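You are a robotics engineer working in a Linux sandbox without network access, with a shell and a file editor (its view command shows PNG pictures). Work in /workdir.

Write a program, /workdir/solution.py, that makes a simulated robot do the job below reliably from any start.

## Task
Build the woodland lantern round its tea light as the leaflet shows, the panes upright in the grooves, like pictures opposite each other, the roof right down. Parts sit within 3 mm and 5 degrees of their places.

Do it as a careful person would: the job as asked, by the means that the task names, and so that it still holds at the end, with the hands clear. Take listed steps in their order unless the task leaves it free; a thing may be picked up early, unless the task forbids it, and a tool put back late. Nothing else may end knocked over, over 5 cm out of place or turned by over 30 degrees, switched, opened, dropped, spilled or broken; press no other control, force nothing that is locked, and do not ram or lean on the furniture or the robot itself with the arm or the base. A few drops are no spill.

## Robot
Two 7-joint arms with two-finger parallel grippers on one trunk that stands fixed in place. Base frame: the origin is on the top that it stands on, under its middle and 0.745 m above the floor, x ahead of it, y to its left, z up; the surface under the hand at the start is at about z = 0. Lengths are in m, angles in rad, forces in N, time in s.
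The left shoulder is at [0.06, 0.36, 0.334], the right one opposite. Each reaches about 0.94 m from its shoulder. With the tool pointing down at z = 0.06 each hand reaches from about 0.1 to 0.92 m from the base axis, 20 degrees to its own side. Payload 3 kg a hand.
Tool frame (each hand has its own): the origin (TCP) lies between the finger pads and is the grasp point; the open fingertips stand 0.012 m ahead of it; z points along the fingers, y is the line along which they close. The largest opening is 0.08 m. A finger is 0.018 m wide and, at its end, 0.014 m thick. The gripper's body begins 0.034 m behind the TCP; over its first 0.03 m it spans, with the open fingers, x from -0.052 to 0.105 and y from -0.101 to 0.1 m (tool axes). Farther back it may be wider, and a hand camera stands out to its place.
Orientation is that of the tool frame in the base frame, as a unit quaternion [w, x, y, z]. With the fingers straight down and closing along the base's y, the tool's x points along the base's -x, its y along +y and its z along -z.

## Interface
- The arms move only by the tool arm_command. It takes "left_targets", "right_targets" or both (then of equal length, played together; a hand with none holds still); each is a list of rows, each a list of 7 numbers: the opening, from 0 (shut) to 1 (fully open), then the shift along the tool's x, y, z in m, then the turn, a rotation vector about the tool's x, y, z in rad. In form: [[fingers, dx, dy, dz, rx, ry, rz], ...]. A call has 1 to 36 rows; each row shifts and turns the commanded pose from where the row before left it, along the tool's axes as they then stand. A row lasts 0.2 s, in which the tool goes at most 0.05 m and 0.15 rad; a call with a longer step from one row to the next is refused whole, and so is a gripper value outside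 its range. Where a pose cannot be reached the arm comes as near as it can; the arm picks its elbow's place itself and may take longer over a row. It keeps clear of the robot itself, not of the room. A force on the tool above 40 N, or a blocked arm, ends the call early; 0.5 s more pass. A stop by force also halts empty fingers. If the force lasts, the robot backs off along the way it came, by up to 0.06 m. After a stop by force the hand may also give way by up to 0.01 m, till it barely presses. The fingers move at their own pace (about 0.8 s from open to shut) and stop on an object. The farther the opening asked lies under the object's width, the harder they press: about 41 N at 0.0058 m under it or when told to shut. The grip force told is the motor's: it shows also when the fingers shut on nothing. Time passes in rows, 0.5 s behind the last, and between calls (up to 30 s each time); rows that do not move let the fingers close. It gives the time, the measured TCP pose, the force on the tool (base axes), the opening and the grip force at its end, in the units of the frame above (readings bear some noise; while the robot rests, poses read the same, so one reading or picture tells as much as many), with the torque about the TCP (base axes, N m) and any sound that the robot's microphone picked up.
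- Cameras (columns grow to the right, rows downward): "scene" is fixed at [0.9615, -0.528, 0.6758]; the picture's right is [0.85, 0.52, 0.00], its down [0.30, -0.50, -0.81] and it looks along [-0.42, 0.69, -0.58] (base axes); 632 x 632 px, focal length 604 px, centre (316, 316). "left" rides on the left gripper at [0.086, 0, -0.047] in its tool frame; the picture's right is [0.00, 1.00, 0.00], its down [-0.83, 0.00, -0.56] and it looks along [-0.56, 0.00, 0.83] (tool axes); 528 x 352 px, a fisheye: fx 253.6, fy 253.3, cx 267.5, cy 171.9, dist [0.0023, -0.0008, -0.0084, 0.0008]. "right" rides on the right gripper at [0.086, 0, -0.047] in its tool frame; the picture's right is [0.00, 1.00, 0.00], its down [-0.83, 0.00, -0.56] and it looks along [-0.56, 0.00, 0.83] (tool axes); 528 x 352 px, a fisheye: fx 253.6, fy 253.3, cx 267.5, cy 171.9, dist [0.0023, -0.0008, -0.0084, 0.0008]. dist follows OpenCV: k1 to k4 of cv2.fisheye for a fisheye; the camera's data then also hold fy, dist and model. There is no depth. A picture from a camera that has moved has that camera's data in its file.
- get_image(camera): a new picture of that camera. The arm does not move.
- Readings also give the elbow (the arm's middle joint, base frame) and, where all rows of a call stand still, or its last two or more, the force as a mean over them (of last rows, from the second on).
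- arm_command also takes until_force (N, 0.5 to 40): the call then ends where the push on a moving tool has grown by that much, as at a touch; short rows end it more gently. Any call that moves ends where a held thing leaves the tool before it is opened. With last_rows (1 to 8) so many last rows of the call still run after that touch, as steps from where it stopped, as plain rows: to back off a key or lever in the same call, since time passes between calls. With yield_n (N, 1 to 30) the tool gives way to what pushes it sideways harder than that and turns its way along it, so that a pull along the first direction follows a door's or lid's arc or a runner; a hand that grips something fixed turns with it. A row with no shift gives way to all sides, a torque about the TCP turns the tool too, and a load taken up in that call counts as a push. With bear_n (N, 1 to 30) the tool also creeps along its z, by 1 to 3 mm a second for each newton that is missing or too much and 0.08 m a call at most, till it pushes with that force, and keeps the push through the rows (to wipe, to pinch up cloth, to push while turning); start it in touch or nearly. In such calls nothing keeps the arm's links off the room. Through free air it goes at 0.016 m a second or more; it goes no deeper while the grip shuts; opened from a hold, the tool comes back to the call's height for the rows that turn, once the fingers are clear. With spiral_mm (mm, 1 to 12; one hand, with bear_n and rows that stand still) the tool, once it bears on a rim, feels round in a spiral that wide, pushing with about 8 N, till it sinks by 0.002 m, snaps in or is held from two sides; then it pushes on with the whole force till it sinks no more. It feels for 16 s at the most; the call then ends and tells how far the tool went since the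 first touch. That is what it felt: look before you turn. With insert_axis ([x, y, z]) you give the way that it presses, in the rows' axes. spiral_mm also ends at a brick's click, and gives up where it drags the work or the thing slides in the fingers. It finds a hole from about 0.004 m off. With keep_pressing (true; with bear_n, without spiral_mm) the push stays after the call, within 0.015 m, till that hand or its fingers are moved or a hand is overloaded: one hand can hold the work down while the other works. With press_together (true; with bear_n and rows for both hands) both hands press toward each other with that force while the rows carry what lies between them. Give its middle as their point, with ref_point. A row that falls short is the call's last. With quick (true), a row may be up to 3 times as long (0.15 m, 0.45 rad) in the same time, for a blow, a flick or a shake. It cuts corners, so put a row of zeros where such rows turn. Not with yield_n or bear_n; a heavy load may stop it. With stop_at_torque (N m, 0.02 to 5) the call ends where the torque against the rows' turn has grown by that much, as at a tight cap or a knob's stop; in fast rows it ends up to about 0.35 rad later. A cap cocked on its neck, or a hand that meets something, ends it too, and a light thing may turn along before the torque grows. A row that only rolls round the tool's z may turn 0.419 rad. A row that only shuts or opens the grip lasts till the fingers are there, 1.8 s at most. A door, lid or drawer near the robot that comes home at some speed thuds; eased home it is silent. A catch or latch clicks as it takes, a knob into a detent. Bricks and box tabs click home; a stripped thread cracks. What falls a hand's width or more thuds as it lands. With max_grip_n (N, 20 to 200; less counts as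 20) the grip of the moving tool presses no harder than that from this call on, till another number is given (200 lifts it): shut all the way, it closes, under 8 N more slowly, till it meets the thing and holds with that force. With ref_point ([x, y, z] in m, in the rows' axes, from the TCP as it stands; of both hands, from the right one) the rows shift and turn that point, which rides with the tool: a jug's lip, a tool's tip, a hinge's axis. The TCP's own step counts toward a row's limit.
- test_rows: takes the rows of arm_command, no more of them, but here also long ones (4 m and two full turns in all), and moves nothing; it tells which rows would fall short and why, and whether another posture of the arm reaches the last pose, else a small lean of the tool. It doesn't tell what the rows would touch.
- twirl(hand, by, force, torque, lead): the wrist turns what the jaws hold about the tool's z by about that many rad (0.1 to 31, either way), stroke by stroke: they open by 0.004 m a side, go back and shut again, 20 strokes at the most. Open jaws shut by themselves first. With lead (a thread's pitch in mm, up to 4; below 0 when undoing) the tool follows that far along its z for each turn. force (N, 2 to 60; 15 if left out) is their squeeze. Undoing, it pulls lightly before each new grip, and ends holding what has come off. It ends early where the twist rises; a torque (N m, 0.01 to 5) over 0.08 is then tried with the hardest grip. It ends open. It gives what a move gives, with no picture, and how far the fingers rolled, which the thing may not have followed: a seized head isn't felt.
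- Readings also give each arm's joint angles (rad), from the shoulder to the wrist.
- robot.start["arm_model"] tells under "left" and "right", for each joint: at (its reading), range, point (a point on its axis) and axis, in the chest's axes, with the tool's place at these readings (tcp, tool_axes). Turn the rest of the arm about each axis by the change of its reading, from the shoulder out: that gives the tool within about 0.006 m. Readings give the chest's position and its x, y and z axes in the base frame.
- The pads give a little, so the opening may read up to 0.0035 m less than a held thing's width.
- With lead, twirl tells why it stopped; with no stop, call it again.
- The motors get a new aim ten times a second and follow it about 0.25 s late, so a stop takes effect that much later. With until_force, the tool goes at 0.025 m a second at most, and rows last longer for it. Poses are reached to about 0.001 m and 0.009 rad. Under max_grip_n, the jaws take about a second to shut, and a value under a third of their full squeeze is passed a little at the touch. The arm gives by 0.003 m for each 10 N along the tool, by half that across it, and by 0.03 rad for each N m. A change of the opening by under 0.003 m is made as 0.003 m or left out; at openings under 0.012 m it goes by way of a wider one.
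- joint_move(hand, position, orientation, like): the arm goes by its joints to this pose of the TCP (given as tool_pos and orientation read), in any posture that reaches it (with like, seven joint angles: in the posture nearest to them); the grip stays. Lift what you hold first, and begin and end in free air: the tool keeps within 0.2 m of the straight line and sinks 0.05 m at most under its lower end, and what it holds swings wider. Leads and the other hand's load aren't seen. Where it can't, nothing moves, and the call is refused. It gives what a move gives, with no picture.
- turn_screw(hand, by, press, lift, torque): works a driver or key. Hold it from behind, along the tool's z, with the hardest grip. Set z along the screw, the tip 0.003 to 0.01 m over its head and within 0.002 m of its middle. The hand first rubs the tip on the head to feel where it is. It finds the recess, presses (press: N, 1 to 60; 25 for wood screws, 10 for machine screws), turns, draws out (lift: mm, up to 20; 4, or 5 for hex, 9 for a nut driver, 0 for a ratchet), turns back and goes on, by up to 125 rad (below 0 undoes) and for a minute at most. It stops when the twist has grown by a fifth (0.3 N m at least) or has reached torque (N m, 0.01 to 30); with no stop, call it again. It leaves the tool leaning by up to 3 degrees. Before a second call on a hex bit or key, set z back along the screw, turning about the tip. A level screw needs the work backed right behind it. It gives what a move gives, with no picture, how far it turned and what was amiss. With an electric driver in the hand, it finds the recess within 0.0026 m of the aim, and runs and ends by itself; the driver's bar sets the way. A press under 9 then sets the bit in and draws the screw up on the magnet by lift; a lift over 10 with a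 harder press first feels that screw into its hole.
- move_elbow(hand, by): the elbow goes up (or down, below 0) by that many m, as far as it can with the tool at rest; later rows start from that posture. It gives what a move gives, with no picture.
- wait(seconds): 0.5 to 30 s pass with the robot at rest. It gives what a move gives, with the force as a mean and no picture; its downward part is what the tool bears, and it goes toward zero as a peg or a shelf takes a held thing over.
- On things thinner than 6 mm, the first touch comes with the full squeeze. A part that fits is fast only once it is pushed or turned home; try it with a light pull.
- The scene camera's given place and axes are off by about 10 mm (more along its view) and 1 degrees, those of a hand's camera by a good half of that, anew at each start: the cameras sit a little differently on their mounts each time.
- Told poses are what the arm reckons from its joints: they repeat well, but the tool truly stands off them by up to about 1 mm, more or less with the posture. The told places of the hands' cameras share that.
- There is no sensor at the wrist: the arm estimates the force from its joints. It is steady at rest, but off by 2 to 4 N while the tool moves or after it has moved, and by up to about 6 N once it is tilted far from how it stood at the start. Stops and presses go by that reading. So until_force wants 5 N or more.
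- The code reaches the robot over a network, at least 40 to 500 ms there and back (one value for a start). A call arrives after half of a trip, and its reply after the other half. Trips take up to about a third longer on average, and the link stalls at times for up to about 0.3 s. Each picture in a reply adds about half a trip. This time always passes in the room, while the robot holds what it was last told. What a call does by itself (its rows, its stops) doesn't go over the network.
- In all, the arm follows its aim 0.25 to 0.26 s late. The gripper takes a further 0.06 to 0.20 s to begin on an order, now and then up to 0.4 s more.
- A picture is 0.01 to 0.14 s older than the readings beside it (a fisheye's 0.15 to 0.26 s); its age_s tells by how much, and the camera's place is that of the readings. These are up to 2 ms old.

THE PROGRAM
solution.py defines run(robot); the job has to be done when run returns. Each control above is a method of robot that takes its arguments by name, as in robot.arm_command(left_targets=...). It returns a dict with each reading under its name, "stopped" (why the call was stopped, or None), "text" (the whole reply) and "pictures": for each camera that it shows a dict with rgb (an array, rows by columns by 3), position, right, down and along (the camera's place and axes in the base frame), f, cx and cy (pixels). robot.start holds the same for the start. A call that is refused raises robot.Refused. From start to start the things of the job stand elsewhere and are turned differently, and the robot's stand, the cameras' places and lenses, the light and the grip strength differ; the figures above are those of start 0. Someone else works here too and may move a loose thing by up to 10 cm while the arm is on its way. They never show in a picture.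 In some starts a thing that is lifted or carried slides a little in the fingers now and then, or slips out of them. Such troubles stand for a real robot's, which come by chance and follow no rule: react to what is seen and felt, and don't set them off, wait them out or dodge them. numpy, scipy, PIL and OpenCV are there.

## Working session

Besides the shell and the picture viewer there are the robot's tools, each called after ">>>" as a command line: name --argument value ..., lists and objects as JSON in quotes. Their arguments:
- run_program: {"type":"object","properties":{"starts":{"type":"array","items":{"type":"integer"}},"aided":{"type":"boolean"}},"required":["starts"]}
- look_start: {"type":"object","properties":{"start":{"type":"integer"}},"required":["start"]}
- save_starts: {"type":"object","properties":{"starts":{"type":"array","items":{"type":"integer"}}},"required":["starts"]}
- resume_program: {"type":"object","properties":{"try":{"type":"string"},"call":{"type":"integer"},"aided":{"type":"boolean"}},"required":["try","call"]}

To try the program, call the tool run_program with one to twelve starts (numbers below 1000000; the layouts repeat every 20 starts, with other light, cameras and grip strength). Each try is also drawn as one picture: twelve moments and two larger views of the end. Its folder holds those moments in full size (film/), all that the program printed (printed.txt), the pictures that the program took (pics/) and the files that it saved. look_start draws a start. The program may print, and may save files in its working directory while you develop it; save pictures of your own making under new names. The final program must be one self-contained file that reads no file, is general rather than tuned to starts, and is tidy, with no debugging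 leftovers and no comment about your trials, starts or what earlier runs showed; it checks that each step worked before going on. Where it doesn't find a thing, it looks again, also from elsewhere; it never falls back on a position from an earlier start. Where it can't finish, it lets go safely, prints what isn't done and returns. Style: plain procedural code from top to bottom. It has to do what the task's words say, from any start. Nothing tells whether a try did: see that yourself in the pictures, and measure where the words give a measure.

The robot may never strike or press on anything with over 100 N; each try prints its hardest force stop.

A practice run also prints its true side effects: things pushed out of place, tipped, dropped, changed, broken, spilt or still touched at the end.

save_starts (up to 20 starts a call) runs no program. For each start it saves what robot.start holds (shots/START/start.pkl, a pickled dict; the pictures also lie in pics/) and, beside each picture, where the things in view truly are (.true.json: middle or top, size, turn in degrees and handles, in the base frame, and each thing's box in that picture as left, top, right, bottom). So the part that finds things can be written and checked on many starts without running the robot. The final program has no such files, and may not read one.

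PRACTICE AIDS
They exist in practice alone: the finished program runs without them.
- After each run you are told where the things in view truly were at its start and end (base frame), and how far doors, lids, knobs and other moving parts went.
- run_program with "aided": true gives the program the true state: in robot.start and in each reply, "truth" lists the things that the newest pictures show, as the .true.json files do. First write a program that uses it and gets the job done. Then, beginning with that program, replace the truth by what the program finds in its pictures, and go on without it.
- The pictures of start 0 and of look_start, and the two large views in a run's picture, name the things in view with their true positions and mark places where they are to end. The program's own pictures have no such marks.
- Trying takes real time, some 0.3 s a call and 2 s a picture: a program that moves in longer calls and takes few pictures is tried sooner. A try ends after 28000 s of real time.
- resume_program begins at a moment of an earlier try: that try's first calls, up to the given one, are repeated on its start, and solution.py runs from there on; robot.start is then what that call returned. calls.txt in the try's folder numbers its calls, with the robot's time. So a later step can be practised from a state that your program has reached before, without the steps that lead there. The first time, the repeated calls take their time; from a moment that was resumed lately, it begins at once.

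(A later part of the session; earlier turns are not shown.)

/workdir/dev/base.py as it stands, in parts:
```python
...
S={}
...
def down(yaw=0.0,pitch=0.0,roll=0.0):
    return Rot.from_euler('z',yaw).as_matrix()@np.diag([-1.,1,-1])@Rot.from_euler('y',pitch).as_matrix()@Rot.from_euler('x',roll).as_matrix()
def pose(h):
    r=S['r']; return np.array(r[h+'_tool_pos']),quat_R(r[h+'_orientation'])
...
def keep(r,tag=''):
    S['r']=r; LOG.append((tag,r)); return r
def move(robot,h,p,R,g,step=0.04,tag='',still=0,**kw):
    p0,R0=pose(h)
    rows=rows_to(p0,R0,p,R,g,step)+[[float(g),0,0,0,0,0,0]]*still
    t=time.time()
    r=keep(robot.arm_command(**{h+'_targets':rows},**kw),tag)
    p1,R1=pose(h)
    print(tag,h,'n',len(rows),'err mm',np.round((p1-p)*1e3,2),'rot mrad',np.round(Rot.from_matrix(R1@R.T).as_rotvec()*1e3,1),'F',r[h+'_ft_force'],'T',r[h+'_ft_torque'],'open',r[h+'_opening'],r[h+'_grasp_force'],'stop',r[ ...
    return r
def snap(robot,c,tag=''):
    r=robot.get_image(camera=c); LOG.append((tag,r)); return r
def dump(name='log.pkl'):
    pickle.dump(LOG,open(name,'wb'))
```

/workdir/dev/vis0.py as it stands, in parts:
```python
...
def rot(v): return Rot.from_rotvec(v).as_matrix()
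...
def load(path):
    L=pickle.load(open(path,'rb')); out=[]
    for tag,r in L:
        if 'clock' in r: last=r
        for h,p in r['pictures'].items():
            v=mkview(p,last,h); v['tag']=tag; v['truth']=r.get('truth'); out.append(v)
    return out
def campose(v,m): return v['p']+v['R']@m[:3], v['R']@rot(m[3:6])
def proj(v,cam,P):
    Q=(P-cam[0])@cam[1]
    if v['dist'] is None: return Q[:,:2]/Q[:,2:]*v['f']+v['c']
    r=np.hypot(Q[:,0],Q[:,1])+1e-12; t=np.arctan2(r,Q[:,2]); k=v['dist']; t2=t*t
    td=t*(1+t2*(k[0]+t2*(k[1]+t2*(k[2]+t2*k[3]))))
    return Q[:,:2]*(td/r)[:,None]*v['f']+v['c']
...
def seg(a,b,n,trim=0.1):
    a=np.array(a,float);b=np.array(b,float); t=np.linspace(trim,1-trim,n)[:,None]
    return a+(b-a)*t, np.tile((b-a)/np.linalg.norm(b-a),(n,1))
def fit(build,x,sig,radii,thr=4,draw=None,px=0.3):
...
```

View /workdir/pics/a.png

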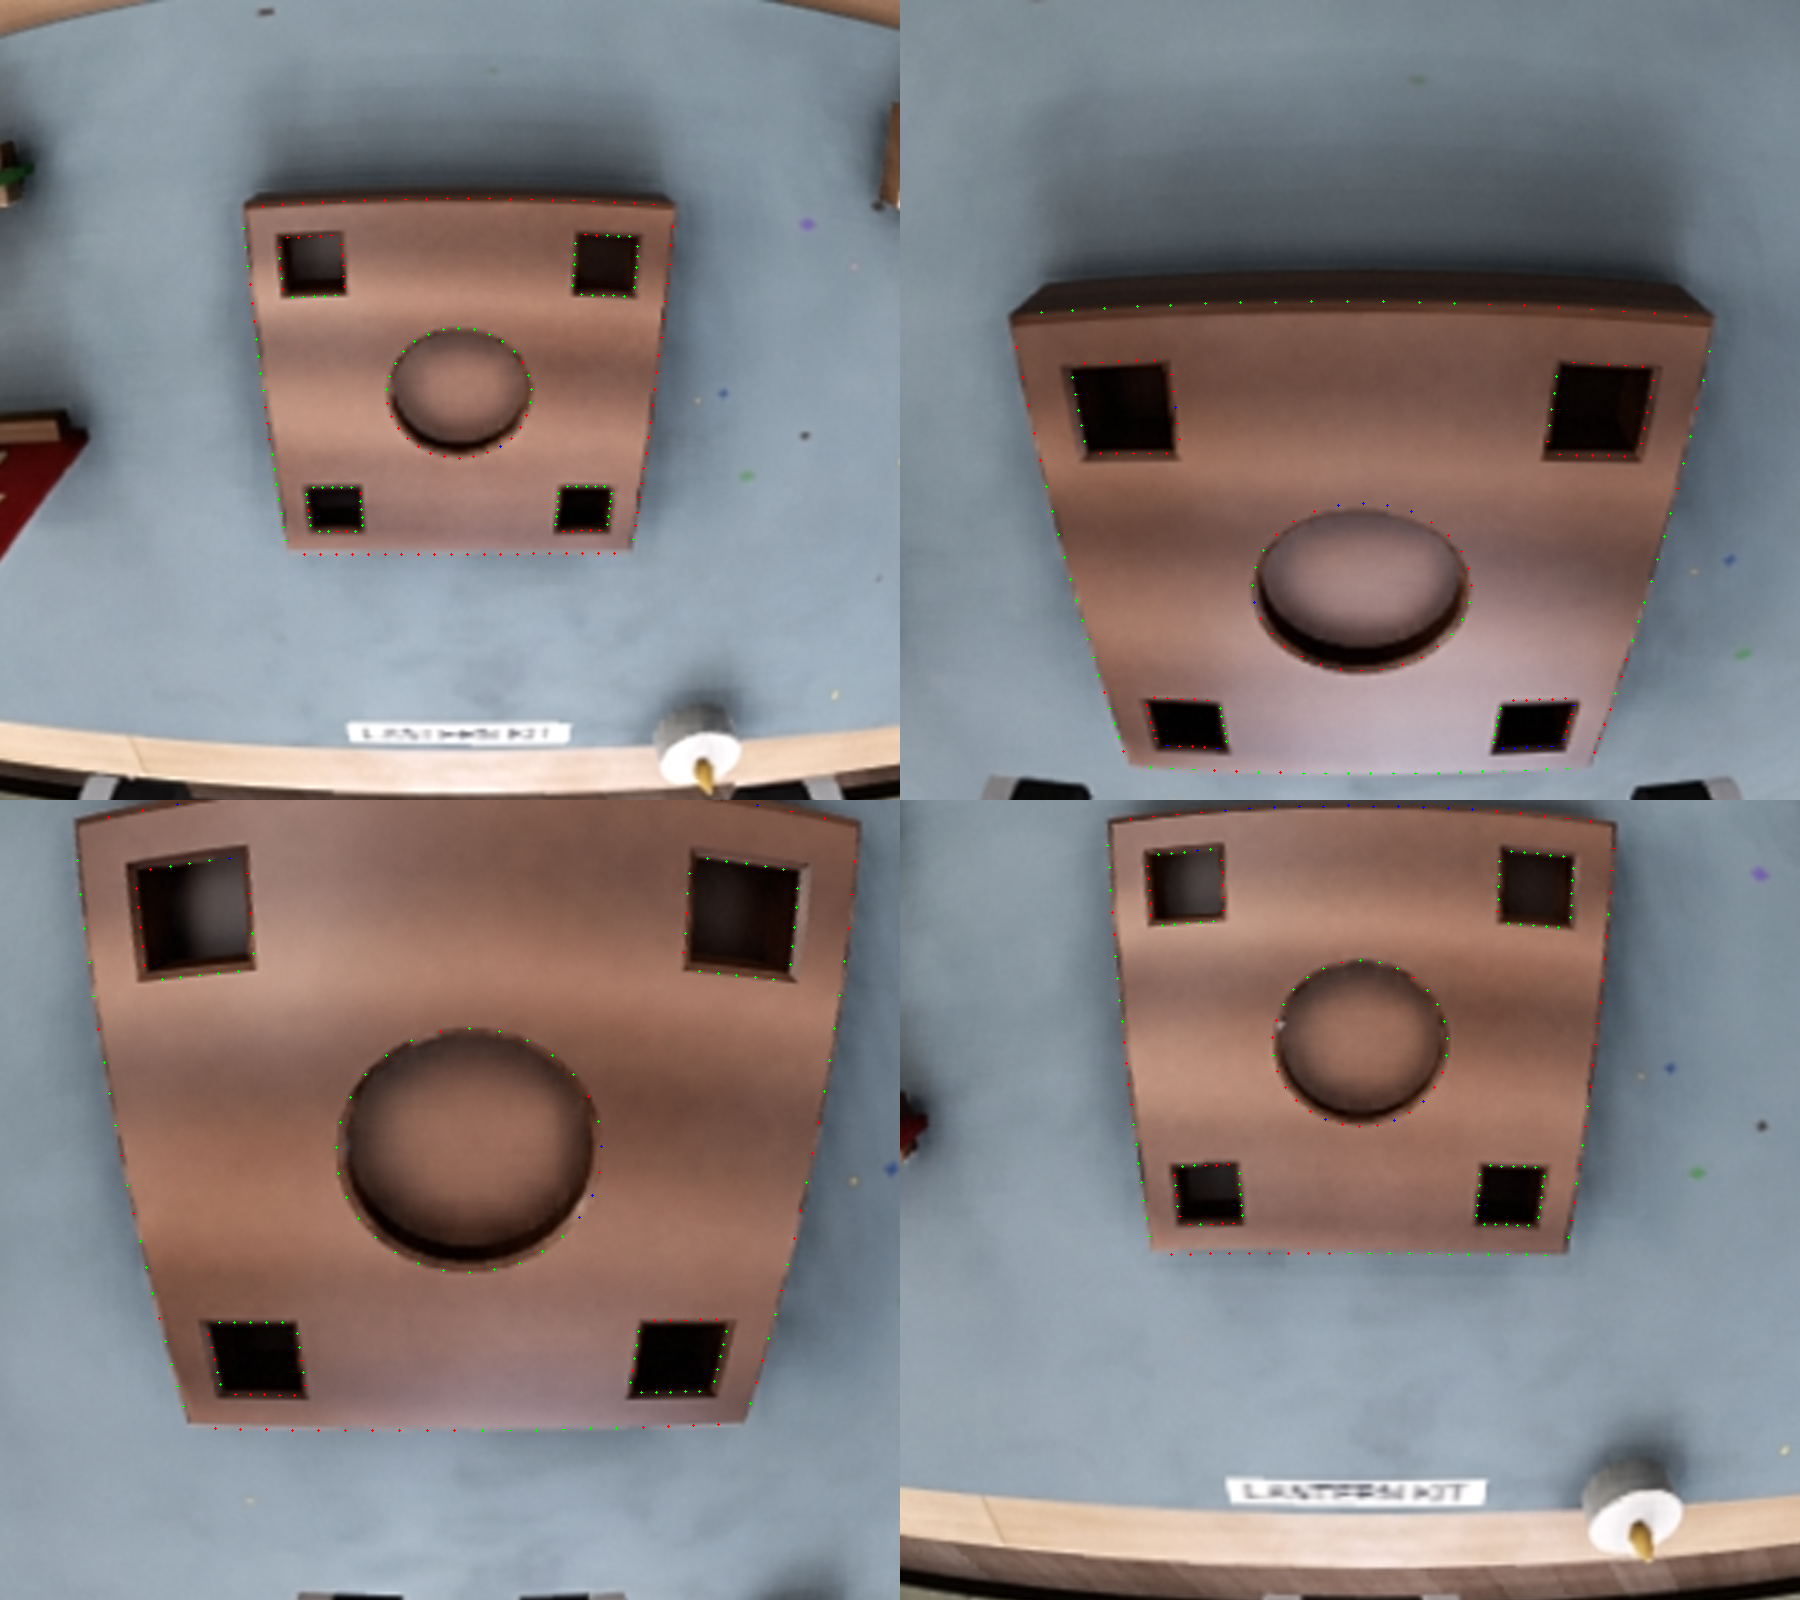

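```bash
cd /workdir; cat dev/base.py > solution.py; cat >> solution.py <<'EOF'
def raw(robot,h,rows,tag='',**kw):
    p0,R0=pose(h)
    r=keep(robot.arm_command(**{h+'_targets':rows},**kw),tag); p1,R1=pose(h)
    print(tag,'moved',np.round(R0.T@(p1-p0)*1e3,2),np.round(Rot.from_matrix(R0.T@R1).as_rotvec()*1e3,1),'abs',np.round(p1*1e3,1),'F',r[h+'_ft_force'],r['stopped'])
def run(robot):
    keep(robot.start,'start')
    F=np.array([0.49,0.05,0.029])
    move(robot,'right',[0.5,-0.3,0.35],down(),1,tag='park')
    h='left'
    move(robot,h,F+[0.04,0.04,0.10],down(),1,tag='a')
    for i in range(3): raw(robot,h,[[1,0,0,0,0,0,0]]*3,'zero')
    for i in range(8): raw(robot,h,[[1,0.0003,0,0,0,0,0]],'x+.3')
    for i in range(8): raw(robot,h,[[1,-0.0003,0,0,0,0,0]],'x-.3')
    for i in range(6): raw(robot,h,[[1,0,0.0005,0,0,0,0]],'y+.5')
    for i in range(6): raw(robot,h,[[1,0,-0.0005,0,0,0,0]],'y-.5')
    for i in range(4): raw(robot,h,[[1,0,0,0.003,0,0,0]],'z+3')
    for i in range(4): raw(robot,h,[[1,0,0,-0.003,0,0,0]],'z-3')
    for i in range(4): raw(robot,h,[[1,0,0,0,0.003,0,0]],'rx+3')
    for i in range(4): raw(robot,h,[[1,0,0,0,0,0.003,0]],'ry+3')
    for h,sg in (('left',1),('right',-1)):
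        for k,(yaw,pit,rol,d,z) in enumerate([(0,0,0,0.02,.10),(-.8,0,0,0.02,.10),(-1.57,0,0,0.02,.10),(-1.57,0,0,0.04,.15),(.7,0,0,0.02,.12),(0,.3,0,-0.01,.12),(0,-.3,0,0.05,.12),(0,0,.3,0.02,.12),(0,0,-.3,0.02,.12),(0,0,0,0.03,.06),(0,0,0,0.0,.17)]):
            R=down(yaw*sg,pit,rol)
            move(robot,h,F+[0,0,z]+Rot.from_euler('z',yaw*sg).apply([d,rol*0.1,0]),R,1,tag='cal%d'%k,still=1)
            snap(robot,h,'cal%d'%k)
        move(robot,h,[0.5,0.3*sg,0.3],down(),1,tag='park')
    dump()
EOF
```

```text
(no output)
```

>>> run_program --starts '[0]' --aided true

```text
start 0: the program ran to its end; ended at 96 s after 95 calls; force stops 0; side effects: none; picture: runs/004_start0/film.png
truly, at the start (base frame, m): electric tea light middle [0.667, 0.159, 0.028], turned 166.0 degrees; grooved post middle [0.41, 0.196, 0.059], turned 90.0 degrees; grooved post middle [0.41, 0.242, 0.059], turned 90.0 degrees; grooved post middle [0.41, 0.288, 0.059], turned 90.0 degrees; grooved post middle [0.41, 0.334, 0.059], turned 90.0 degrees; fir pane middle [0.415, -0.115, 0.05], turned 90.0 degrees; toadstool pane middle [0.415, -0.22, 0.05], turned 90.0 degrees; toadstool pane middle [0.51, -0.115, 0.05], turned 90.0 degrees; fir pane middle [0.51, -0.22, 0.05], turned 90.0 degrees; lantern roof middle [0.555, 0.374, 0.036], turned 161.0 degrees; lantern foot middle [0.49, 0.05, 0.019], turned 90.0 degrees; lantern kit board middle [0.525, 0.05, 0.012], turned 90.0 degrees; lantern leaflet middle [0.231, 0.014, 0.133], turned 87.0 degrees
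truly, at the end (base frame, m): electric tea light middle [0.667, 0.159, 0.028], turned 166.0 degrees; grooved post middle [0.41, 0.196, 0.059], turned 90.0 degrees; grooved post middle [0.41, 0.242, 0.059], turned 90.0 degrees; grooved post middle [0.41, 0.288, 0.059], turned 90.0 degrees; grooved post middle [0.41, 0.334, 0.059], turned 90.0 degrees; fir pane middle [0.415, -0.115, 0.05], turned 90.0 degrees; toadstool pane middle [0.415, -0.22, 0.05], turned 90.0 degrees; toadstool pane middle [0.51, -0.115, 0.05], turned 90.0 degrees; fir pane middle [0.51, -0.22, 0.05], turned 90.0 degrees; lantern roof middle [0.555, 0.374, 0.036], turned 161.0 degrees; lantern foot middle [0.49, 0.05, 0.019], turned 90.0 degrees; lantern kit board middle [0.525, 0.05, 0.012], turned 90.0 degrees; lantern leaflet middle [0.231, 0.014, 0.133], turned 87.0 degrees
 open 0.08 0.1 stop None pics [] clk 60.7 rt 0.8
cal8 left n 6 err mm [ 0.2 -0.   0.2] rot mrad [3.3 1.7 2.3] F [0.6, -1.2, -0.3] T [0.06, 0.13, 0.12] open 0.08 0.0 stop None pics [] clk 62.6 rt 0.8
cal9 left n 4 err mm [ 0.1  0.2 -0.2] rot mrad [-2.  0. -2.] F [1.5, -2.0, 2.0] T [0.2, 0.26, 0.12] open 0.08 0.0 stop None pics [] clk 64.2 rt 0.7
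cal10 left n 4 err mm [-0.4 -0.6 -0.1] rot mrad [-2. -2. -4.] F [1.2, -1.4, 0.1] T [0.11, 0.22, 0.12] open 0.08 0.0 stop None pics [] clk 65.7 rt 0.6
park left n 7 err mm [-0.5  0.9  0.9] rot mrad [0. 0. 2.] F [-0.1, -1.9, 0.7] T [0.13, -0.02, 0.14] open 0.08 0.1 stop None pics [] clk 67.9 rt 0.9
cal0 right n 12 err mm [-0.8  0.2 -0.4] rot mrad [0. 0. 0.] F [-0.6, -0.1, -0.2] T [-0.07, -0.05, -0.04] open 0.08 0.0 stop None pics [] clk 71.0 rt 1.3
cal1 right n 8 err mm [ 0.37 -0.65  0.9 ] rot mrad [-1.8 -0.8  3.7] F [-0.3, -0.2, 0.3] T [-0.04, -0.05, 0.02] open 0.08 0.0 stop None pics [] clk 73.4 rt 1.0
cal2 right n 8 err mm [ 0.18  0.1  -0.2 ] rot mrad [ 4.2 -1.4 -2. ] F [-0.4, 0.3, 0.9] T [-0.17, -0.05, -0.01] open 0.08 0.1 stop None pics [] clk 75.8 rt 1.0
cal3 right n 3 err mm [ 0.17  0.4  -0.3 ] rot mrad [ 0.   5.7 -4.9] F [-0.5, 0.0, -0.2] T [-0.12, -0.02, 0.06] open 0.08 0.1 stop None pics [] clk 77.1 rt 0.5
cal4 right n 20 err mm [ 0.6  -0.02  0.3 ] rot mrad [-4.6 -6.8  4. ] F [-0.4, 1.2, -0.4] T [-0.3, -0.01, -0.01] open 0.08 0.0 stop None pics [] clk 81.9 rt 2.2
cal5 right n 8 err mm [ 0.2 -0.4 -0.2] rot mrad [ 2.   1.  -0.3] F [1.8, 1.0, -0.4] T [-0.3, 0.23, -0.01] open 0.08 0.1 stop None pics [] clk 84.2 rt 1.0
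cal6 right n 7 err mm [-0.2  0.5 -0.7] rot mrad [ 0.6  0.9 -4. ] F [-2.2, 1.3, 0.4] T [-0.23, -0.11, -0.01] open 0.08 0.1 stop None pics [] clk 86.4 rt 0.9
cal7 right n 5 err mm [-0.4 -0.6  0.2] rot mrad [ 4.9 -5.   6.8] F [0.3, -0.3, 1.3] T [-0.05, 0.08, -0.09] open 0.08 0.0 stop None pics [] clk 88.1 rt 0.8
cal8 right n 6 err mm [ 0.6 -0.   0.9] rot mrad [1. 0. 0.] F [-0.8, 0.7, 0.9] T [-0.17, 0.04, 0.03] open 0.08 0.0 stop None pics [] clk 90.1 rt 1.0
cal9 right n 4 err mm [-0.5 -0.4 -0.7] rot mrad [-6.  0. -4.] F [-1.0, 0.0, 1.4] T [-0.12, -0.13, 0.02] open 0.08 0.1 stop None pics [] clk 91.7 rt 0.7
cal10 right n 4 err mm [0.  0.1 0. ] rot mrad [2. 6. 6.] F [0.4, 1.4, -0.7] T [-0.34, 0.06, 0.01] open 0.08 0.0 stop None pics [] clk 93.2 rt 0.7
park right n 10 err mm [-2.  -1.  -0.3] rot mrad [ 0. -4. -2.] F [-0.5, 0.7, 1.1] T [-0.21, -0.07, -0.04] open 0.08 0.1 stop None pics [] clk 96.1 rt 1.4
```

```bash
cd /workdir; cut -c1-170 runs/004_start0/printed.txt
```

```text
park right n 3 err mm [ 0.  -0.1  0. ] rot mrad [ 4. -2.  0.] F [-0.8, 1.8, 0.8] T [-0.35, -0.02, 0.05] open 0.08 0.1 stop None pics [] clk 1.2 rt 0.6
a left n 6 err mm [-0.4  0.2  0.2] rot mrad [ 2.  0. -2.] F [2.1, -0.9, 2.9] T [0.12, 0.28, 0.01] open 0.08 0.1 stop None pics [] clk 3.0 rt 0.8
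zero moved [-0.2  0.4  0.2] [ 2. -0. -0.] abs [529.8  90.6 129. ] F [1.1, 0.7, 2.7] None
zero moved [0. 0. 0.] [0. 0. 0.] abs [529.8  90.6 129. ] F [1.0, 0.6, 2.8] None
zero moved [0. 0. 0.] [0. 0. 0.] abs [529.8  90.6 129. ] F [1.1, 0.6, 2.7] None
x+.3 moved [0. 0. 0.] [0. 0. 0.] abs [529.8  90.6 129. ] F [1.1, 0.6, 2.7] None
x+.3 moved [ 0.8 -0.5  0. ] [0. 0. 0.] abs [529.   90.1 129. ] F [1.7, -0.8, 2.3] None
x+.3 moved [-0.1  0.1 -0.1] [0. 0. 0.] abs [529.1  90.2 129.1] F [1.6, -0.7, 2.3] None
x+.3 moved [0.  0.  0.1] [0. 0. 0.] abs [529.1  90.2 129. ] F [1.7, -0.7, 2.2] None
x+.3 moved [0. 0. 0.] [0. 0. 0.] abs [529.1  90.2 129. ] F [1.6, -0.7, 2.3] None
x+.3 moved [1.2 0.4 0.4] [0. 0. 0.] abs [527.9  90.6 128.6] F [2.7, -2.1, 0.4] None
x+.3 moved [0. 0. 0.] [0. 0. 0.] abs [527.9  90.6 128.6] F [2.7, -2.0, 0.4] None
x+.3 moved [0. 0. 0.] [0. 0. 0.] abs [527.9  90.6 128.6] F [2.7, -2.0, 0.4] None
x-.3 moved [0. 0. 0.] [0. 0. 0.] abs [527.9  90.6 128.6] F [2.6, -2.1, 0.4] None
x-.3 moved [0. 0. 0.] [0. 0. 0.] abs [527.9  90.6 128.6] F [2.6, -2.1, 0.3] None
x-.3 moved [0. 0. 0.] [0. 0. 0.] abs [527.9  90.6 128.6] F [2.6, -2.0, 0.4] None
x-.3 moved [-0.8  0.6 -0.3] [0. 0. 0.] abs [528.7  91.2 128.9] F [2.6, -2.2, 0.9] None
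x-.3 moved [-0.5 -1.  -0.1] [0. 0. 0.] abs [529.2  90.2 129. ] F [2.2, -1.4, 1.0] None
x-.3 moved [0.  0.1 0. ] [0. 0. 0.] abs [529.2  90.3 129. ] F [2.2, -1.4, 1.0] None
x-.3 moved [-0.  -0.1  0. ] [0. 0. 0.] abs [529.2  90.2 129. ] F [2.2, -1.4, 1.0] None
x-.3 moved [-0.9  0.9  0.3] [0. 0. 0.] abs [530.1  91.1 128.7] F [1.8, -1.8, 0.9] None
y+.5 moved [ 0.1 -0.   0.1] [0. 0. 0.] abs [530.   91.1 128.6] F [1.8, -1.8, 0.9] None
y+.5 moved [-0.1  0.   0. ] [0. 0. 0.] abs [530.1  91.1 128.6] F [1.8, -1.8, 0.9] None
y+.5 moved [ 0.1  1.1 -0.6] [ 0.  0. -2.] abs [530.   92.2 129.2] F [0.7, -0.3, 0.9] None
y+.5 moved [ 0.2 -0.1  0.3] [0. 0. 2.] abs [529.8  92.1 128.9] F [0.4, -0.4, 1.2] None
y+.5 moved [-0.5  1.4  0.2] [0. 0. 0.] abs [530.3  93.5 128.7] F [0.3, -0.6, 1.3] None
y+.5 moved [0. 0. 0.] [0. 0. 0.] abs [530.3  93.5 128.7] F [0.3, -0.5, 1.3] None
y-.5 moved [0. 0. 0.] [0. 0. 0.] abs [530.3  93.5 128.7] F [0.3, -0.4, 1.3] None
y-.5 moved [ 0.5 -1.5 -0.3] [0. 0. 0.] abs [529.8  92.  129. ] F [1.5, -0.6, 1.7] None
y-.5 moved [0.  0.1 0.1] [0. 0. 0.] abs [529.8  92.1 128.9] F [1.4, -0.6, 1.7] None
y-.5 moved [ 0.   0.  -0.1] [0. 0. 0.] abs [529.8  92.1 129. ] F [1.5, -0.6, 1.7] None
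y-.5 moved [-0.5 -0.8  0.2] [0. 0. 0.] abs [530.3  91.3 128.8] F [0.6, 0.3, 1.3] None
y-.5 moved [0.1 0.1 0. ] [0. 0. 0.] abs [530.2  91.4 128.8] F [0.6, 0.3, 1.3] None
z+3 moved [-0.  -1.   2.6] [0. 0. 0.] abs [530.2  90.4 126.2] F [0.8, 0.1, 0.2] None
z+3 moved [0.3 0.1 2.7] [0. 0. 0.] abs [529.9  90.5 123.5] F [2.2, 0.4, -0.7] None
z+3 moved [-0.1 -0.2  3.3] [0. 0. 0.] abs [530.   90.3 120.2] F [0.9, 0.0, 2.0] None
z+3 moved [ 0.1 -0.2  2.8] [0. 0. 0.] abs [529.9  90.1 117.4] F [0.8, -1.0, 2.8] None
z-3 moved [ 0.1  0.2 -2.7] [0. 0. 0.] abs [529.8  90.3 120.1] F [0.3, 0.9, 0.1] None
z-3 moved [-0.2  0.3 -3.1] [0. 0. 0.] abs [530.   90.6 123.2] F [2.0, 0.5, -0.5] None
z-3 moved [-0.1  0.  -2.9] [0. 0. 0.] abs [530.1  90.6 126.1] F [1.7, 0.0, -0.3] None
z-3 moved [ 0.1  0.3 -3.5] [0. 0. 0.] abs [530.   90.9 129.6] F [1.4, -1.3, -0.9] None
rx+3 moved [0.  0.  0.1] [0. 0. 0.] abs [530.   90.9 129.5] F [1.4, -1.4, -0.9] None
rx+3 moved [0. 0. 0.] [0. 0. 0.] abs [530.   90.9 129.5] F [1.4, -1.3, -0.9] None
rx+3 moved [0.2 0.2 0.1] [ 8. -6. -2.] abs [529.8  91.1 129.4] F [1.1, -2.1, -0.5] None
rx+3 moved [-0.2 -0.1 -0.1] [4. 8. 2.] abs [530.   91.  129.5] F [1.3, -1.8, 0.1] None
ry+3 moved [ 0.   0.1 -0. ] [0. 0. 0.] abs [530.   91.1 129.5] F [1.4, -1.8, 0.1] None
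ry+3 moved [0. 0. 0.] [0. 0. 0.] abs [530.   91.1 129.5] F [1.4, -1.8, 0.1] None
ry+3 moved [0. 0. 0.] [0. 0. 0.] abs [530.   91.1 129.5] F [1.4, -1.7, 0.1] None
ry+3 moved [-0.2 -0.1 -0.1] [-4.  12.  -0.1] abs [530.2  91.  129.6] F [1.6, -2.0, -0.2] None
cal0 left n 3 err mm [ 0.  -0.8  0.1] rot mrad [-2.  2.  0.] F [2.7, 0.1, -1.5] T [-0.02, 0.31, 0.08] open 0.08 0.0 stop None pics [] clk 43.5 rt 0.7
cal1 left n 8 err mm [ 0.47  0.15 -0.2 ] rot mrad [ 2.1 -5.2 -1.1] F [1.2, 0.6, 0.6] T [-0.13, 0.2, 0.11] open 0.08 0.1 stop None pics [] clk 45.9 rt 1.2
cal2 left n 8 err mm [-0.22  0.1  -0.3 ] rot mrad [-2.8 -0.   4.9] F [2.0, -1.5, 0.0] T [0.07, 0.43, 0.05] open 0.08 0.1 stop None pics [] clk 48.3 rt 1.3
cal3 left n 3 err mm [-0.43  0.1  -0.3 ] rot mrad [-2.8 -0.  -3.6] F [3.0, 0.2, 1.6] T [0.0, 0.34, 0.06] open 0.08 0.1 stop None pics [] clk 49.7 rt 0.6
cal4 left n 20 err mm [-0.1   0.12 -1.  ] rot mrad [ 1.4 -3.8  6.8] F [0.7, -3.7, 1.2] T [0.38, 0.16, 0.19] open 0.08 0.0 stop None pics [] clk 54.4 rt 2.0
cal5 left n 8 err mm [0.5 0.  0.9] rot mrad [-0.9  5.3 -5.9] F [1.3, -1.4, 1.2] T [0.12, 0.12, 0.02] open 0.08 0.0 stop None pics [] clk 56.8 rt 1.0
cal6 left n 7 err mm [-0.3  0.2  0.1] rot mrad [-0.9  2.9  5.9] F [1.5, 0.0, 0.0] T [0.02, 0.31, 0.11] open 0.08 0.0 stop None pics [] clk 58.9 rt 0.9
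cal7 left n 5 err mm [-0.4 -0.3 -0.6] rot mrad [ 0.9 -4.3 -1.4] F [2.3, -2.1, -0.6] T [0.21, 0.27, -0.05] open 0.08 0.1 stop None pics [] clk 60.7 rt 0.8
cal8 left n 6 err mm [ 0.2 -0.   0.2] rot mrad [3.3 1.7 2.3] F [0.6, -1.2, -0.3] T [0.06, 0.13, 0.12] open 0.08 0.0 stop None pics [] clk 62.6 rt 0.8
cal9 left n 4 err mm [ 0.1  0.2 -0.2] rot mrad [-2.  0. -2.] F [1.5, -2.0, 2.0] T [0.2, 0.26, 0.12] open 0.08 0.0 stop None pics [] clk 64.2 rt 0.7
cal10 left n 4 err mm [-0.4 -0.6 -0.1] rot mrad [-2. -2. -4.] F [1.2, -1.4, 0.1] T [0.11, 0.22, 0.12] open 0.08 0.0 stop None pics [] clk 65.7 rt 0.6
park left n 7 err mm [-0.5  0.9  0.9] rot mrad [0. 0. 2.] F [-0.1, -1.9, 0.7] T [0.13, -0.02, 0.14] open 0.08 0.1 stop None pics [] clk 67.9 rt 0.9
cal0 right n 12 err mm [-0.8  0.2 -0.4] rot mrad [0. 0. 0.] F [-0.6, -0.1, -0.2] T [-0.07, -0.05, -0.04] open 0.08 0.0 stop None pics [] clk 71.0 rt 1.3
cal1 right n 8 err mm [ 0.37 -0.65  0.9 ] rot mrad [-1.8 -0.8  3.7] F [-0.3, -0.2, 0.3] T [-0.04, -0.05, 0.02] open 0.08 0.0 stop None pics [] clk 73.4 rt 1.0
cal2 right n 8 err mm [ 0.18  0.1  -0.2 ] rot mrad [ 4.2 -1.4 -2. ] F [-0.4, 0.3, 0.9] T [-0.17, -0.05, -0.01] open 0.08 0.1 stop None pics [] clk 75.8 rt 1.0
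cal3 right n 3 err mm [ 0.17  0.4  -0.3 ] rot mrad [ 0.   5.7 -4.9] F [-0.5, 0.0, -0.2] T [-0.12, -0.02, 0.06] open 0.08 0.1 stop None pics [] clk 77.1 rt 0.5
cal4 right n 20 err mm [ 0.6  -0.02  0.3 ] rot mrad [-4.6 -6.8  4. ] F [-0.4, 1.2, -0.4] T [-0.3, -0.01, -0.01] open 0.08 0.0 stop None pics [] clk 81.9 rt 2.2
cal5 right n 8 err mm [ 0.2 -0.4 -0.2] rot mrad [ 2.   1.  -0.3] F [1.8, 1.0, -0.4] T [-0.3, 0.23, -0.01] open 0.08 0.1 stop None pics [] clk 84.2 rt 1.0
cal6 right n 7 err mm [-0.2  0.5 -0.7] rot mrad [ 0.6  0.9 -4. ] F [-2.2, 1.3, 0.4] T [-0.23, -0.11, -0.01] open 0.08 0.1 stop None pics [] clk 86.4 rt 0.9
cal7 right n 5 err mm [-0.4 -0.6  0.2] rot mrad [ 4.9 -5.   6.8] F [0.3, -0.3, 1.3] T [-0.05, 0.08, -0.09] open 0.08 0.0 stop None pics [] clk 88.1 rt 0.8
cal8 right n 6 err mm [ 0.6 -0.   0.9] rot mrad [1. 0. 0.] F [-0.8, 0.7, 0.9] T [-0.17, 0.04, 0.03] open 0.08 0.0 stop None pics [] clk 90.1 rt 1.0
cal9 right n 4 err mm [-0.5 -0.4 -0.7] rot mrad [-6.  0. -4.] F [-1.0, 0.0, 1.4] T [-0.12, -0.13, 0.02] open 0.08 0.1 stop None pics [] clk 91.7 rt 0.7
cal10 right n 4 err mm [0.  0.1 0. ] rot mrad [2. 6. 6.] F [0.4, 1.4, -0.7] T [-0.34, 0.06, 0.01] open 0.08 0.0 stop None pics [] clk 93.2 rt 0.7
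park right n 10 err mm [-2.  -1.  -0.3] rot mrad [ 0. -4. -2.] F [-0.5, 0.7, 1.1] T [-0.21, -0.07, -0.04] open 0.08 0.1 stop None pics [] clk 96.1 rt 1.4
```

```bash
cd /workdir; cat >> dev/vis0.py <<'EOF'
from scipy.spatial import ConvexHull
def solid(pts):
    pts=np.array(pts,float); h=ConvexHull(pts); E=[]
    for i,(s,nb) in enumerate(zip(h.simplices,h.neighbors)):
        for k,j in enumerate(nb):
            if j>i and h.equations[i,:3]@h.equations[j,:3]<0.9999:
                a,b=np.delete(s,k); 
                if np.cross(h.equations[i,:3],h.equations[j,:3])@(pts[b]-pts[a])<0: a,b=b,a
                E.append((pts[a],pts[b],h.equations[i],h.equations[j]))
    return dict(E=E,planes=np.unique(h.equations.round(7),axis=0),pts=pts)
def bevelbox(hx,hy,z0,z1,b):
    return [(sx*(hx-d),sy*(hy-d),z) for sx in(-1,1) for sy in(-1,1) for z,d in((z0,b),(z0+b,0),(z1-b,0),(z1,b))]
def outline(S,eye,step=0.005,minlen=0.004):
    P=[];T=[];e=np.append(eye,1)
    for a,b,f1,f2 in S['E']:
        s1,s2=f1@e>0,f2@e>0; L=np.linalg.norm(b-a)
        if s1!=s2 and L>minlen:
            if s2:a,b=b,a
            n=max(1,int(L/step)); p,t=seg(a,b,n,0.5/n);P.append(p);T.append(t)
    return np.concatenate(P),np.concatenate(T)
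def square(c,h,z,n,want):
    P=[];T=[]
    q=[(-1,-1),(1,-1),(1,1),(-1,1)]
    for i in range(4):
        a,b=q[i],q[(i+1)%4]
        p,t=seg((c[0]+a[0]*h,c[1]+a[1]*h,z),(c[0]+b[0]*h,c[1]+b[1]*h,z),n,0.15 if n<10 else .05);P.append(p);T.append(t)
    P=np.concatenate(P);return P,np.concatenate(T),np.tile(want,(len(P),1))
def sheet(ims,out,cols=3,crop=None,scale=1):
    if crop: ims=[i[crop[1]:crop[3],crop[0]:crop[2]] for i in ims]
    ims=[cv2.resize(i,None,fx=scale,fy=scale,interpolation=cv2.INTER_AREA) for i in ims]
    while len(ims)%cols: ims.append(ims[0]*0)
    cv2.imwrite(out,np.vstack([np.hstack(ims[k:k+cols]) for k in range(0,len(ims),cols)])[...,::-1])
EOF
cat > dev/t3.py <<'EOF'
import sys; sys.path.insert(0,'dev')
from vis0 import *
ALL=[v for v in load('runs/004_start0/log.pkl') if v['tag'].startswith('cal')]
FOOT=solid(bevelbox(.058,.058,-.02,0,.001))
F=np.array([.49,.05,.029])
def model(eye,sock=True):
    P,T=outline(FOOT,eye); parts=[(P,T,np.tile([-.6,.1,.8],(len(P),1)))]
    if sock: parts+=[square((a*.04,b*.04),.0088,-.0005,5,[.7,.5,.5]) for a in(-1,1) for b in(-1,1)]
    return [np.concatenate(z) for z in zip(*parts)]
NOM=(np.array([.086,0,-.0472]),rot(np.array([-.4675,-.4675,1.520])))
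for h in('left','right'):
    V=[v for v in ALL if v['h']==h]
    Ms=[model(v['p']-F) for v in V]
    x,i=fit(lambda x:[(v,campose(v,x),P+F,T,W) for v,(P,T,W) in zip(V,Ms)],[0]*6,[.005]*3+[.01]*3,[14,10,6,4,3,2,2])
    print(h,x*1e3,i['med'])
    for v,(P,T,W) in zip(V,Ms):
        cam=campose(v,x)
        y,j=fit(lambda y:[(v,cam,P@rot(y[3:]).T+F+y[:3],T,W)],[0]*6,[.002]*3+[.004]*3,[3,2,1.5,1.5])
        d=v['p']-(v['tp']+v['tR']@NOM[0]); dr=Rot.from_matrix(v['R']@(v['tR']@NOM[1]).T).as_rotvec()
        print(v['tag'],'foot off',y*1e3,'med %.2f'%j['med'],' cam-tool',d*1e3,dr*1e3)
    for name in ('cam','tool'):
        VV=V if name=='cam' else [dict(v,p=v['tp']+v['tR']@NOM[0],R=v['tR']@NOM[1]) for v in V]
        D=[0]
        z,i=fit(lambda x:[(v,campose(v,x),P@rot([0,0,x[9]]).T+x[6:9],T,W) for v,(P,T,W) in zip(VV,Ms)],list(x)+list(F)+[0],[.005]*3+[.01]*3+[.01]*4,[4,3,2,2],draw=D)
        print(name,z*1e3,i['med'])
    if h=='left': sheet(D[1][:6],'pics/a.png',3,(400,0,1200,800),.8)
EOF
python3 dev/t3.py
```

```text
left [-0.609 -6.395 -7.576 -8.791 -8.097 -3.264] 0.4710758482680065
cal0 foot off [ 0.431  0.115  0.181 -0.127  5.948  0.285] med 0.38  cam-tool [ 0.105  0.605 -0.072] [-1.746  1.617 -0.088]
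cal1 foot off [-0.337  0.325  0.436  2.829  8.778  0.86 ] med 0.28  cam-tool [-0.105  0.54  -0.217] [-2.461  1.382  0.852]
cal2 foot off [-1.096  0.519  0.42   3.408  0.114 -0.186] med 0.25  cam-tool [-0.213  0.568  0.043] [-1.351  1.058 -0.057]
cal3 foot off [-1.234  0.536  0.67  -1.73   3.933 -2.711] med 0.22  cam-tool [-0.443  0.567 -0.257] [-1.526  1.33   0.041]
cal4 foot off [ 0.121  0.237  0.042 -6.322  1.535 -1.192] med 0.25  cam-tool [-0.124  1.012 -0.077] [-1.826  0.77  -1.966]
cal5 foot off [ 0.351  0.113  0.088 -0.821  3.283  0.48 ] med 0.33  cam-tool [ 0.234  0.733 -0.167] [-0.599  0.75  -0.603]
cal6 foot off [-0.929  0.285  0.201 -3.176  8.914 -2.058] med 0.21  cam-tool [-0.152  0.952  0.043] [ 0.521  1.193 -1.271]
cal7 foot off [ 0.219  0.843  0.001 -3.449  6.369 -2.222] med 0.33  cam-tool [0.272 0.775 0.061] [ 0.957  2.424 -0.996]
cal8 foot off [ 0.191  0.082 -0.653  0.513  4.021 -0.09 ] med 0.33  cam-tool [0.192 0.994 0.111] [-2.092  0.435 -2.431]
cal9 foot off [-0.137 -0.135  0.233  0.428 -3.548 -0.713] med 0.27  cam-tool [ 0.2    0.434 -0.4  ] [-0.393  0.01  -1.51 ]
cal10 foot off [ 0.176  0.018  0.39  -0.206  9.103  0.886] med 0.20  cam-tool [0.393 0.862 0.073] [0.424 1.429 0.739]
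cam [  0.039  -7.554  -6.485  -8.924  -8.231  -3.576 489.634  50.707  27.522   0.234] 0.38535116983896417
tool [ -0.592  -7.031  -6.787  -9.69   -5.984  -0.248 490.062  50.072  28.34   -1.802] 0.39516427264760945
right [ -2.326  -8.2   -11.929  -0.347   6.947   7.456] 0.475084287497603
cal0 foot off [ 0.528 -0.119  0.19   3.983  2.686  0.351] med 0.29  cam-tool [1.2 0.  0.8] [-1.43   1.37  -0.353]
cal1 foot off [ 0.169 -0.53  -0.172  0.323  4.633 -0.853] med 0.33  cam-tool [1.123 0.429 0.433] [-0.387 -0.164 -0.282]
cal2 foot off [ 0.354 -0.763 -0.364  2.696  7.598 -2.504] med 0.33  cam-tool [0.61  0.399 0.666] [-1.145  1.289 -2.765]
cal3 foot off [ 0.268 -1.08   0.359  4.263  4.813  0.734] med 0.20  cam-tool [1.12  0.299 0.599] [-0.586  2.177  0.099]
cal4 foot off [ 0.806  0.075  0.362  3.277  6.817 -1.648] med 0.30  cam-tool [ 1.718 -0.455  0.707] [-0.99   3.106 -3.102]
cal5 foot off [0.047 0.163 0.69  0.551 2.247 1.684] med 0.23  cam-tool [1.037 0.219 0.722] [-1.549  2.697 -0.272]
cal6 foot off [ 0.296  0.291 -0.158  2.032  5.953  1.678] med 0.27  cam-tool [0.988 0.332 0.833] [-0.381  0.789  0.337]
cal7 foot off [ 0.443  0.369 -0.356 -2.082  5.951 -0.845] med 0.33  cam-tool [1.019 0.36  0.676] [-0.924  0.703 -1.03 ]
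cal8 foot off [ 1.252 -0.241 -1.571  3.469  1.109  1.358] med 0.34  cam-tool [ 1.2   -0.304  0.023] [-2.264  1.675 -1.64 ]
cal9 foot off [-0.19   0.047  0.024  3.24  -5.14   0.531] med 0.30  cam-tool [ 1.199 -0.127  0.502] [ 0.324 -0.212 -0.304]
cal10 foot off [0.064 0.068 0.037 1.117 7.376 2.648] med 0.24  cam-tool [1.013 0.11  0.685] [-0.924  0.873 -0.792]
cam [ -2.929  -9.176 -10.919  -4.158   7.696   4.941 490.785  49.488  27.86    2.213] 0.37152923658467096
tool [ -2.385  -7.464 -11.365  -0.308   4.059   7.3   490.286  49.617  28.343  -0.677] 0.35491433248136084
```

```bash
cd /workdir; cat > dev/t4.py <<'EOF'
import sys; sys.path.insert(0,'dev')
from vis0 import *
ALL=[v for v in load('runs/004_start0/log.pkl') if v['tag'].startswith('cal')]
FOOT=solid(bevelbox(.058,.058,-.02,0,.001))
F=np.array([.49,.05,.029])
def model(eye,sock=True):
    P,T=outline(FOOT,eye); parts=[(P,T,np.tile([-.6,.1,.8],(len(P),1)))]
    if sock: parts+=[square((a*.04,b*.04),.0088,-.0005,5,[.7,.5,.5]) for a in(-1,1) for b in(-1,1)]
    return [np.concatenate(z) for z in zip(*parts)]
X={'left':[-0.609,-6.395,-7.576,-8.791,-8.097,-3.264],'right':[-2.326,-8.2,-11.929,-0.347,6.947,7.456]}
ims=[]
for v in [ALL[0],ALL[2],ALL[9],ALL[5],ALL[11],ALL[20]]:
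    P,T,W=model(v['p']-F)
    cam=campose(v,np.array(X[v['h']])/1e3)
    y,j=fit(lambda y:[(v,cam,P@rot(y[3:]).T+F+y[:3],T,W)],[0]*6,[.002]*3+[.004]*3,[3,2,1.5,1.5])
    q,n,ok=j['obs'][0]; uv=proj(v,cam,P@rot(y[3:]).T+F+y[:3]); Z=3
    im=cv2.resize(v['rgb'],None,fx=Z,fy=Z,interpolation=cv2.INTER_CUBIC)
    for a,b,o in zip(uv,q,ok):
        if o: 
            cv2.line(im,tuple(((a+.5)*Z).astype(int)),tuple(((a+.5)*Z+(b-a)*30*0+n[0]*0+((b-a))*0).astype(int)),(0,255,0))
    e=((q-uv)*n).sum(1)
    for a,nn,ee,o in zip(uv,n,e,ok):
        if o: cv2.line(im,tuple(((a+.5)*Z).astype(int)),tuple(((a+.5)*Z+nn*ee*20).astype(int)),(0,255,0))
    ims.append(im)
sheet(ims,'pics/a.png',3,(400,0,1200,800),.8)
EOF
python3 dev/t4.py
```

```text
(no output)
```

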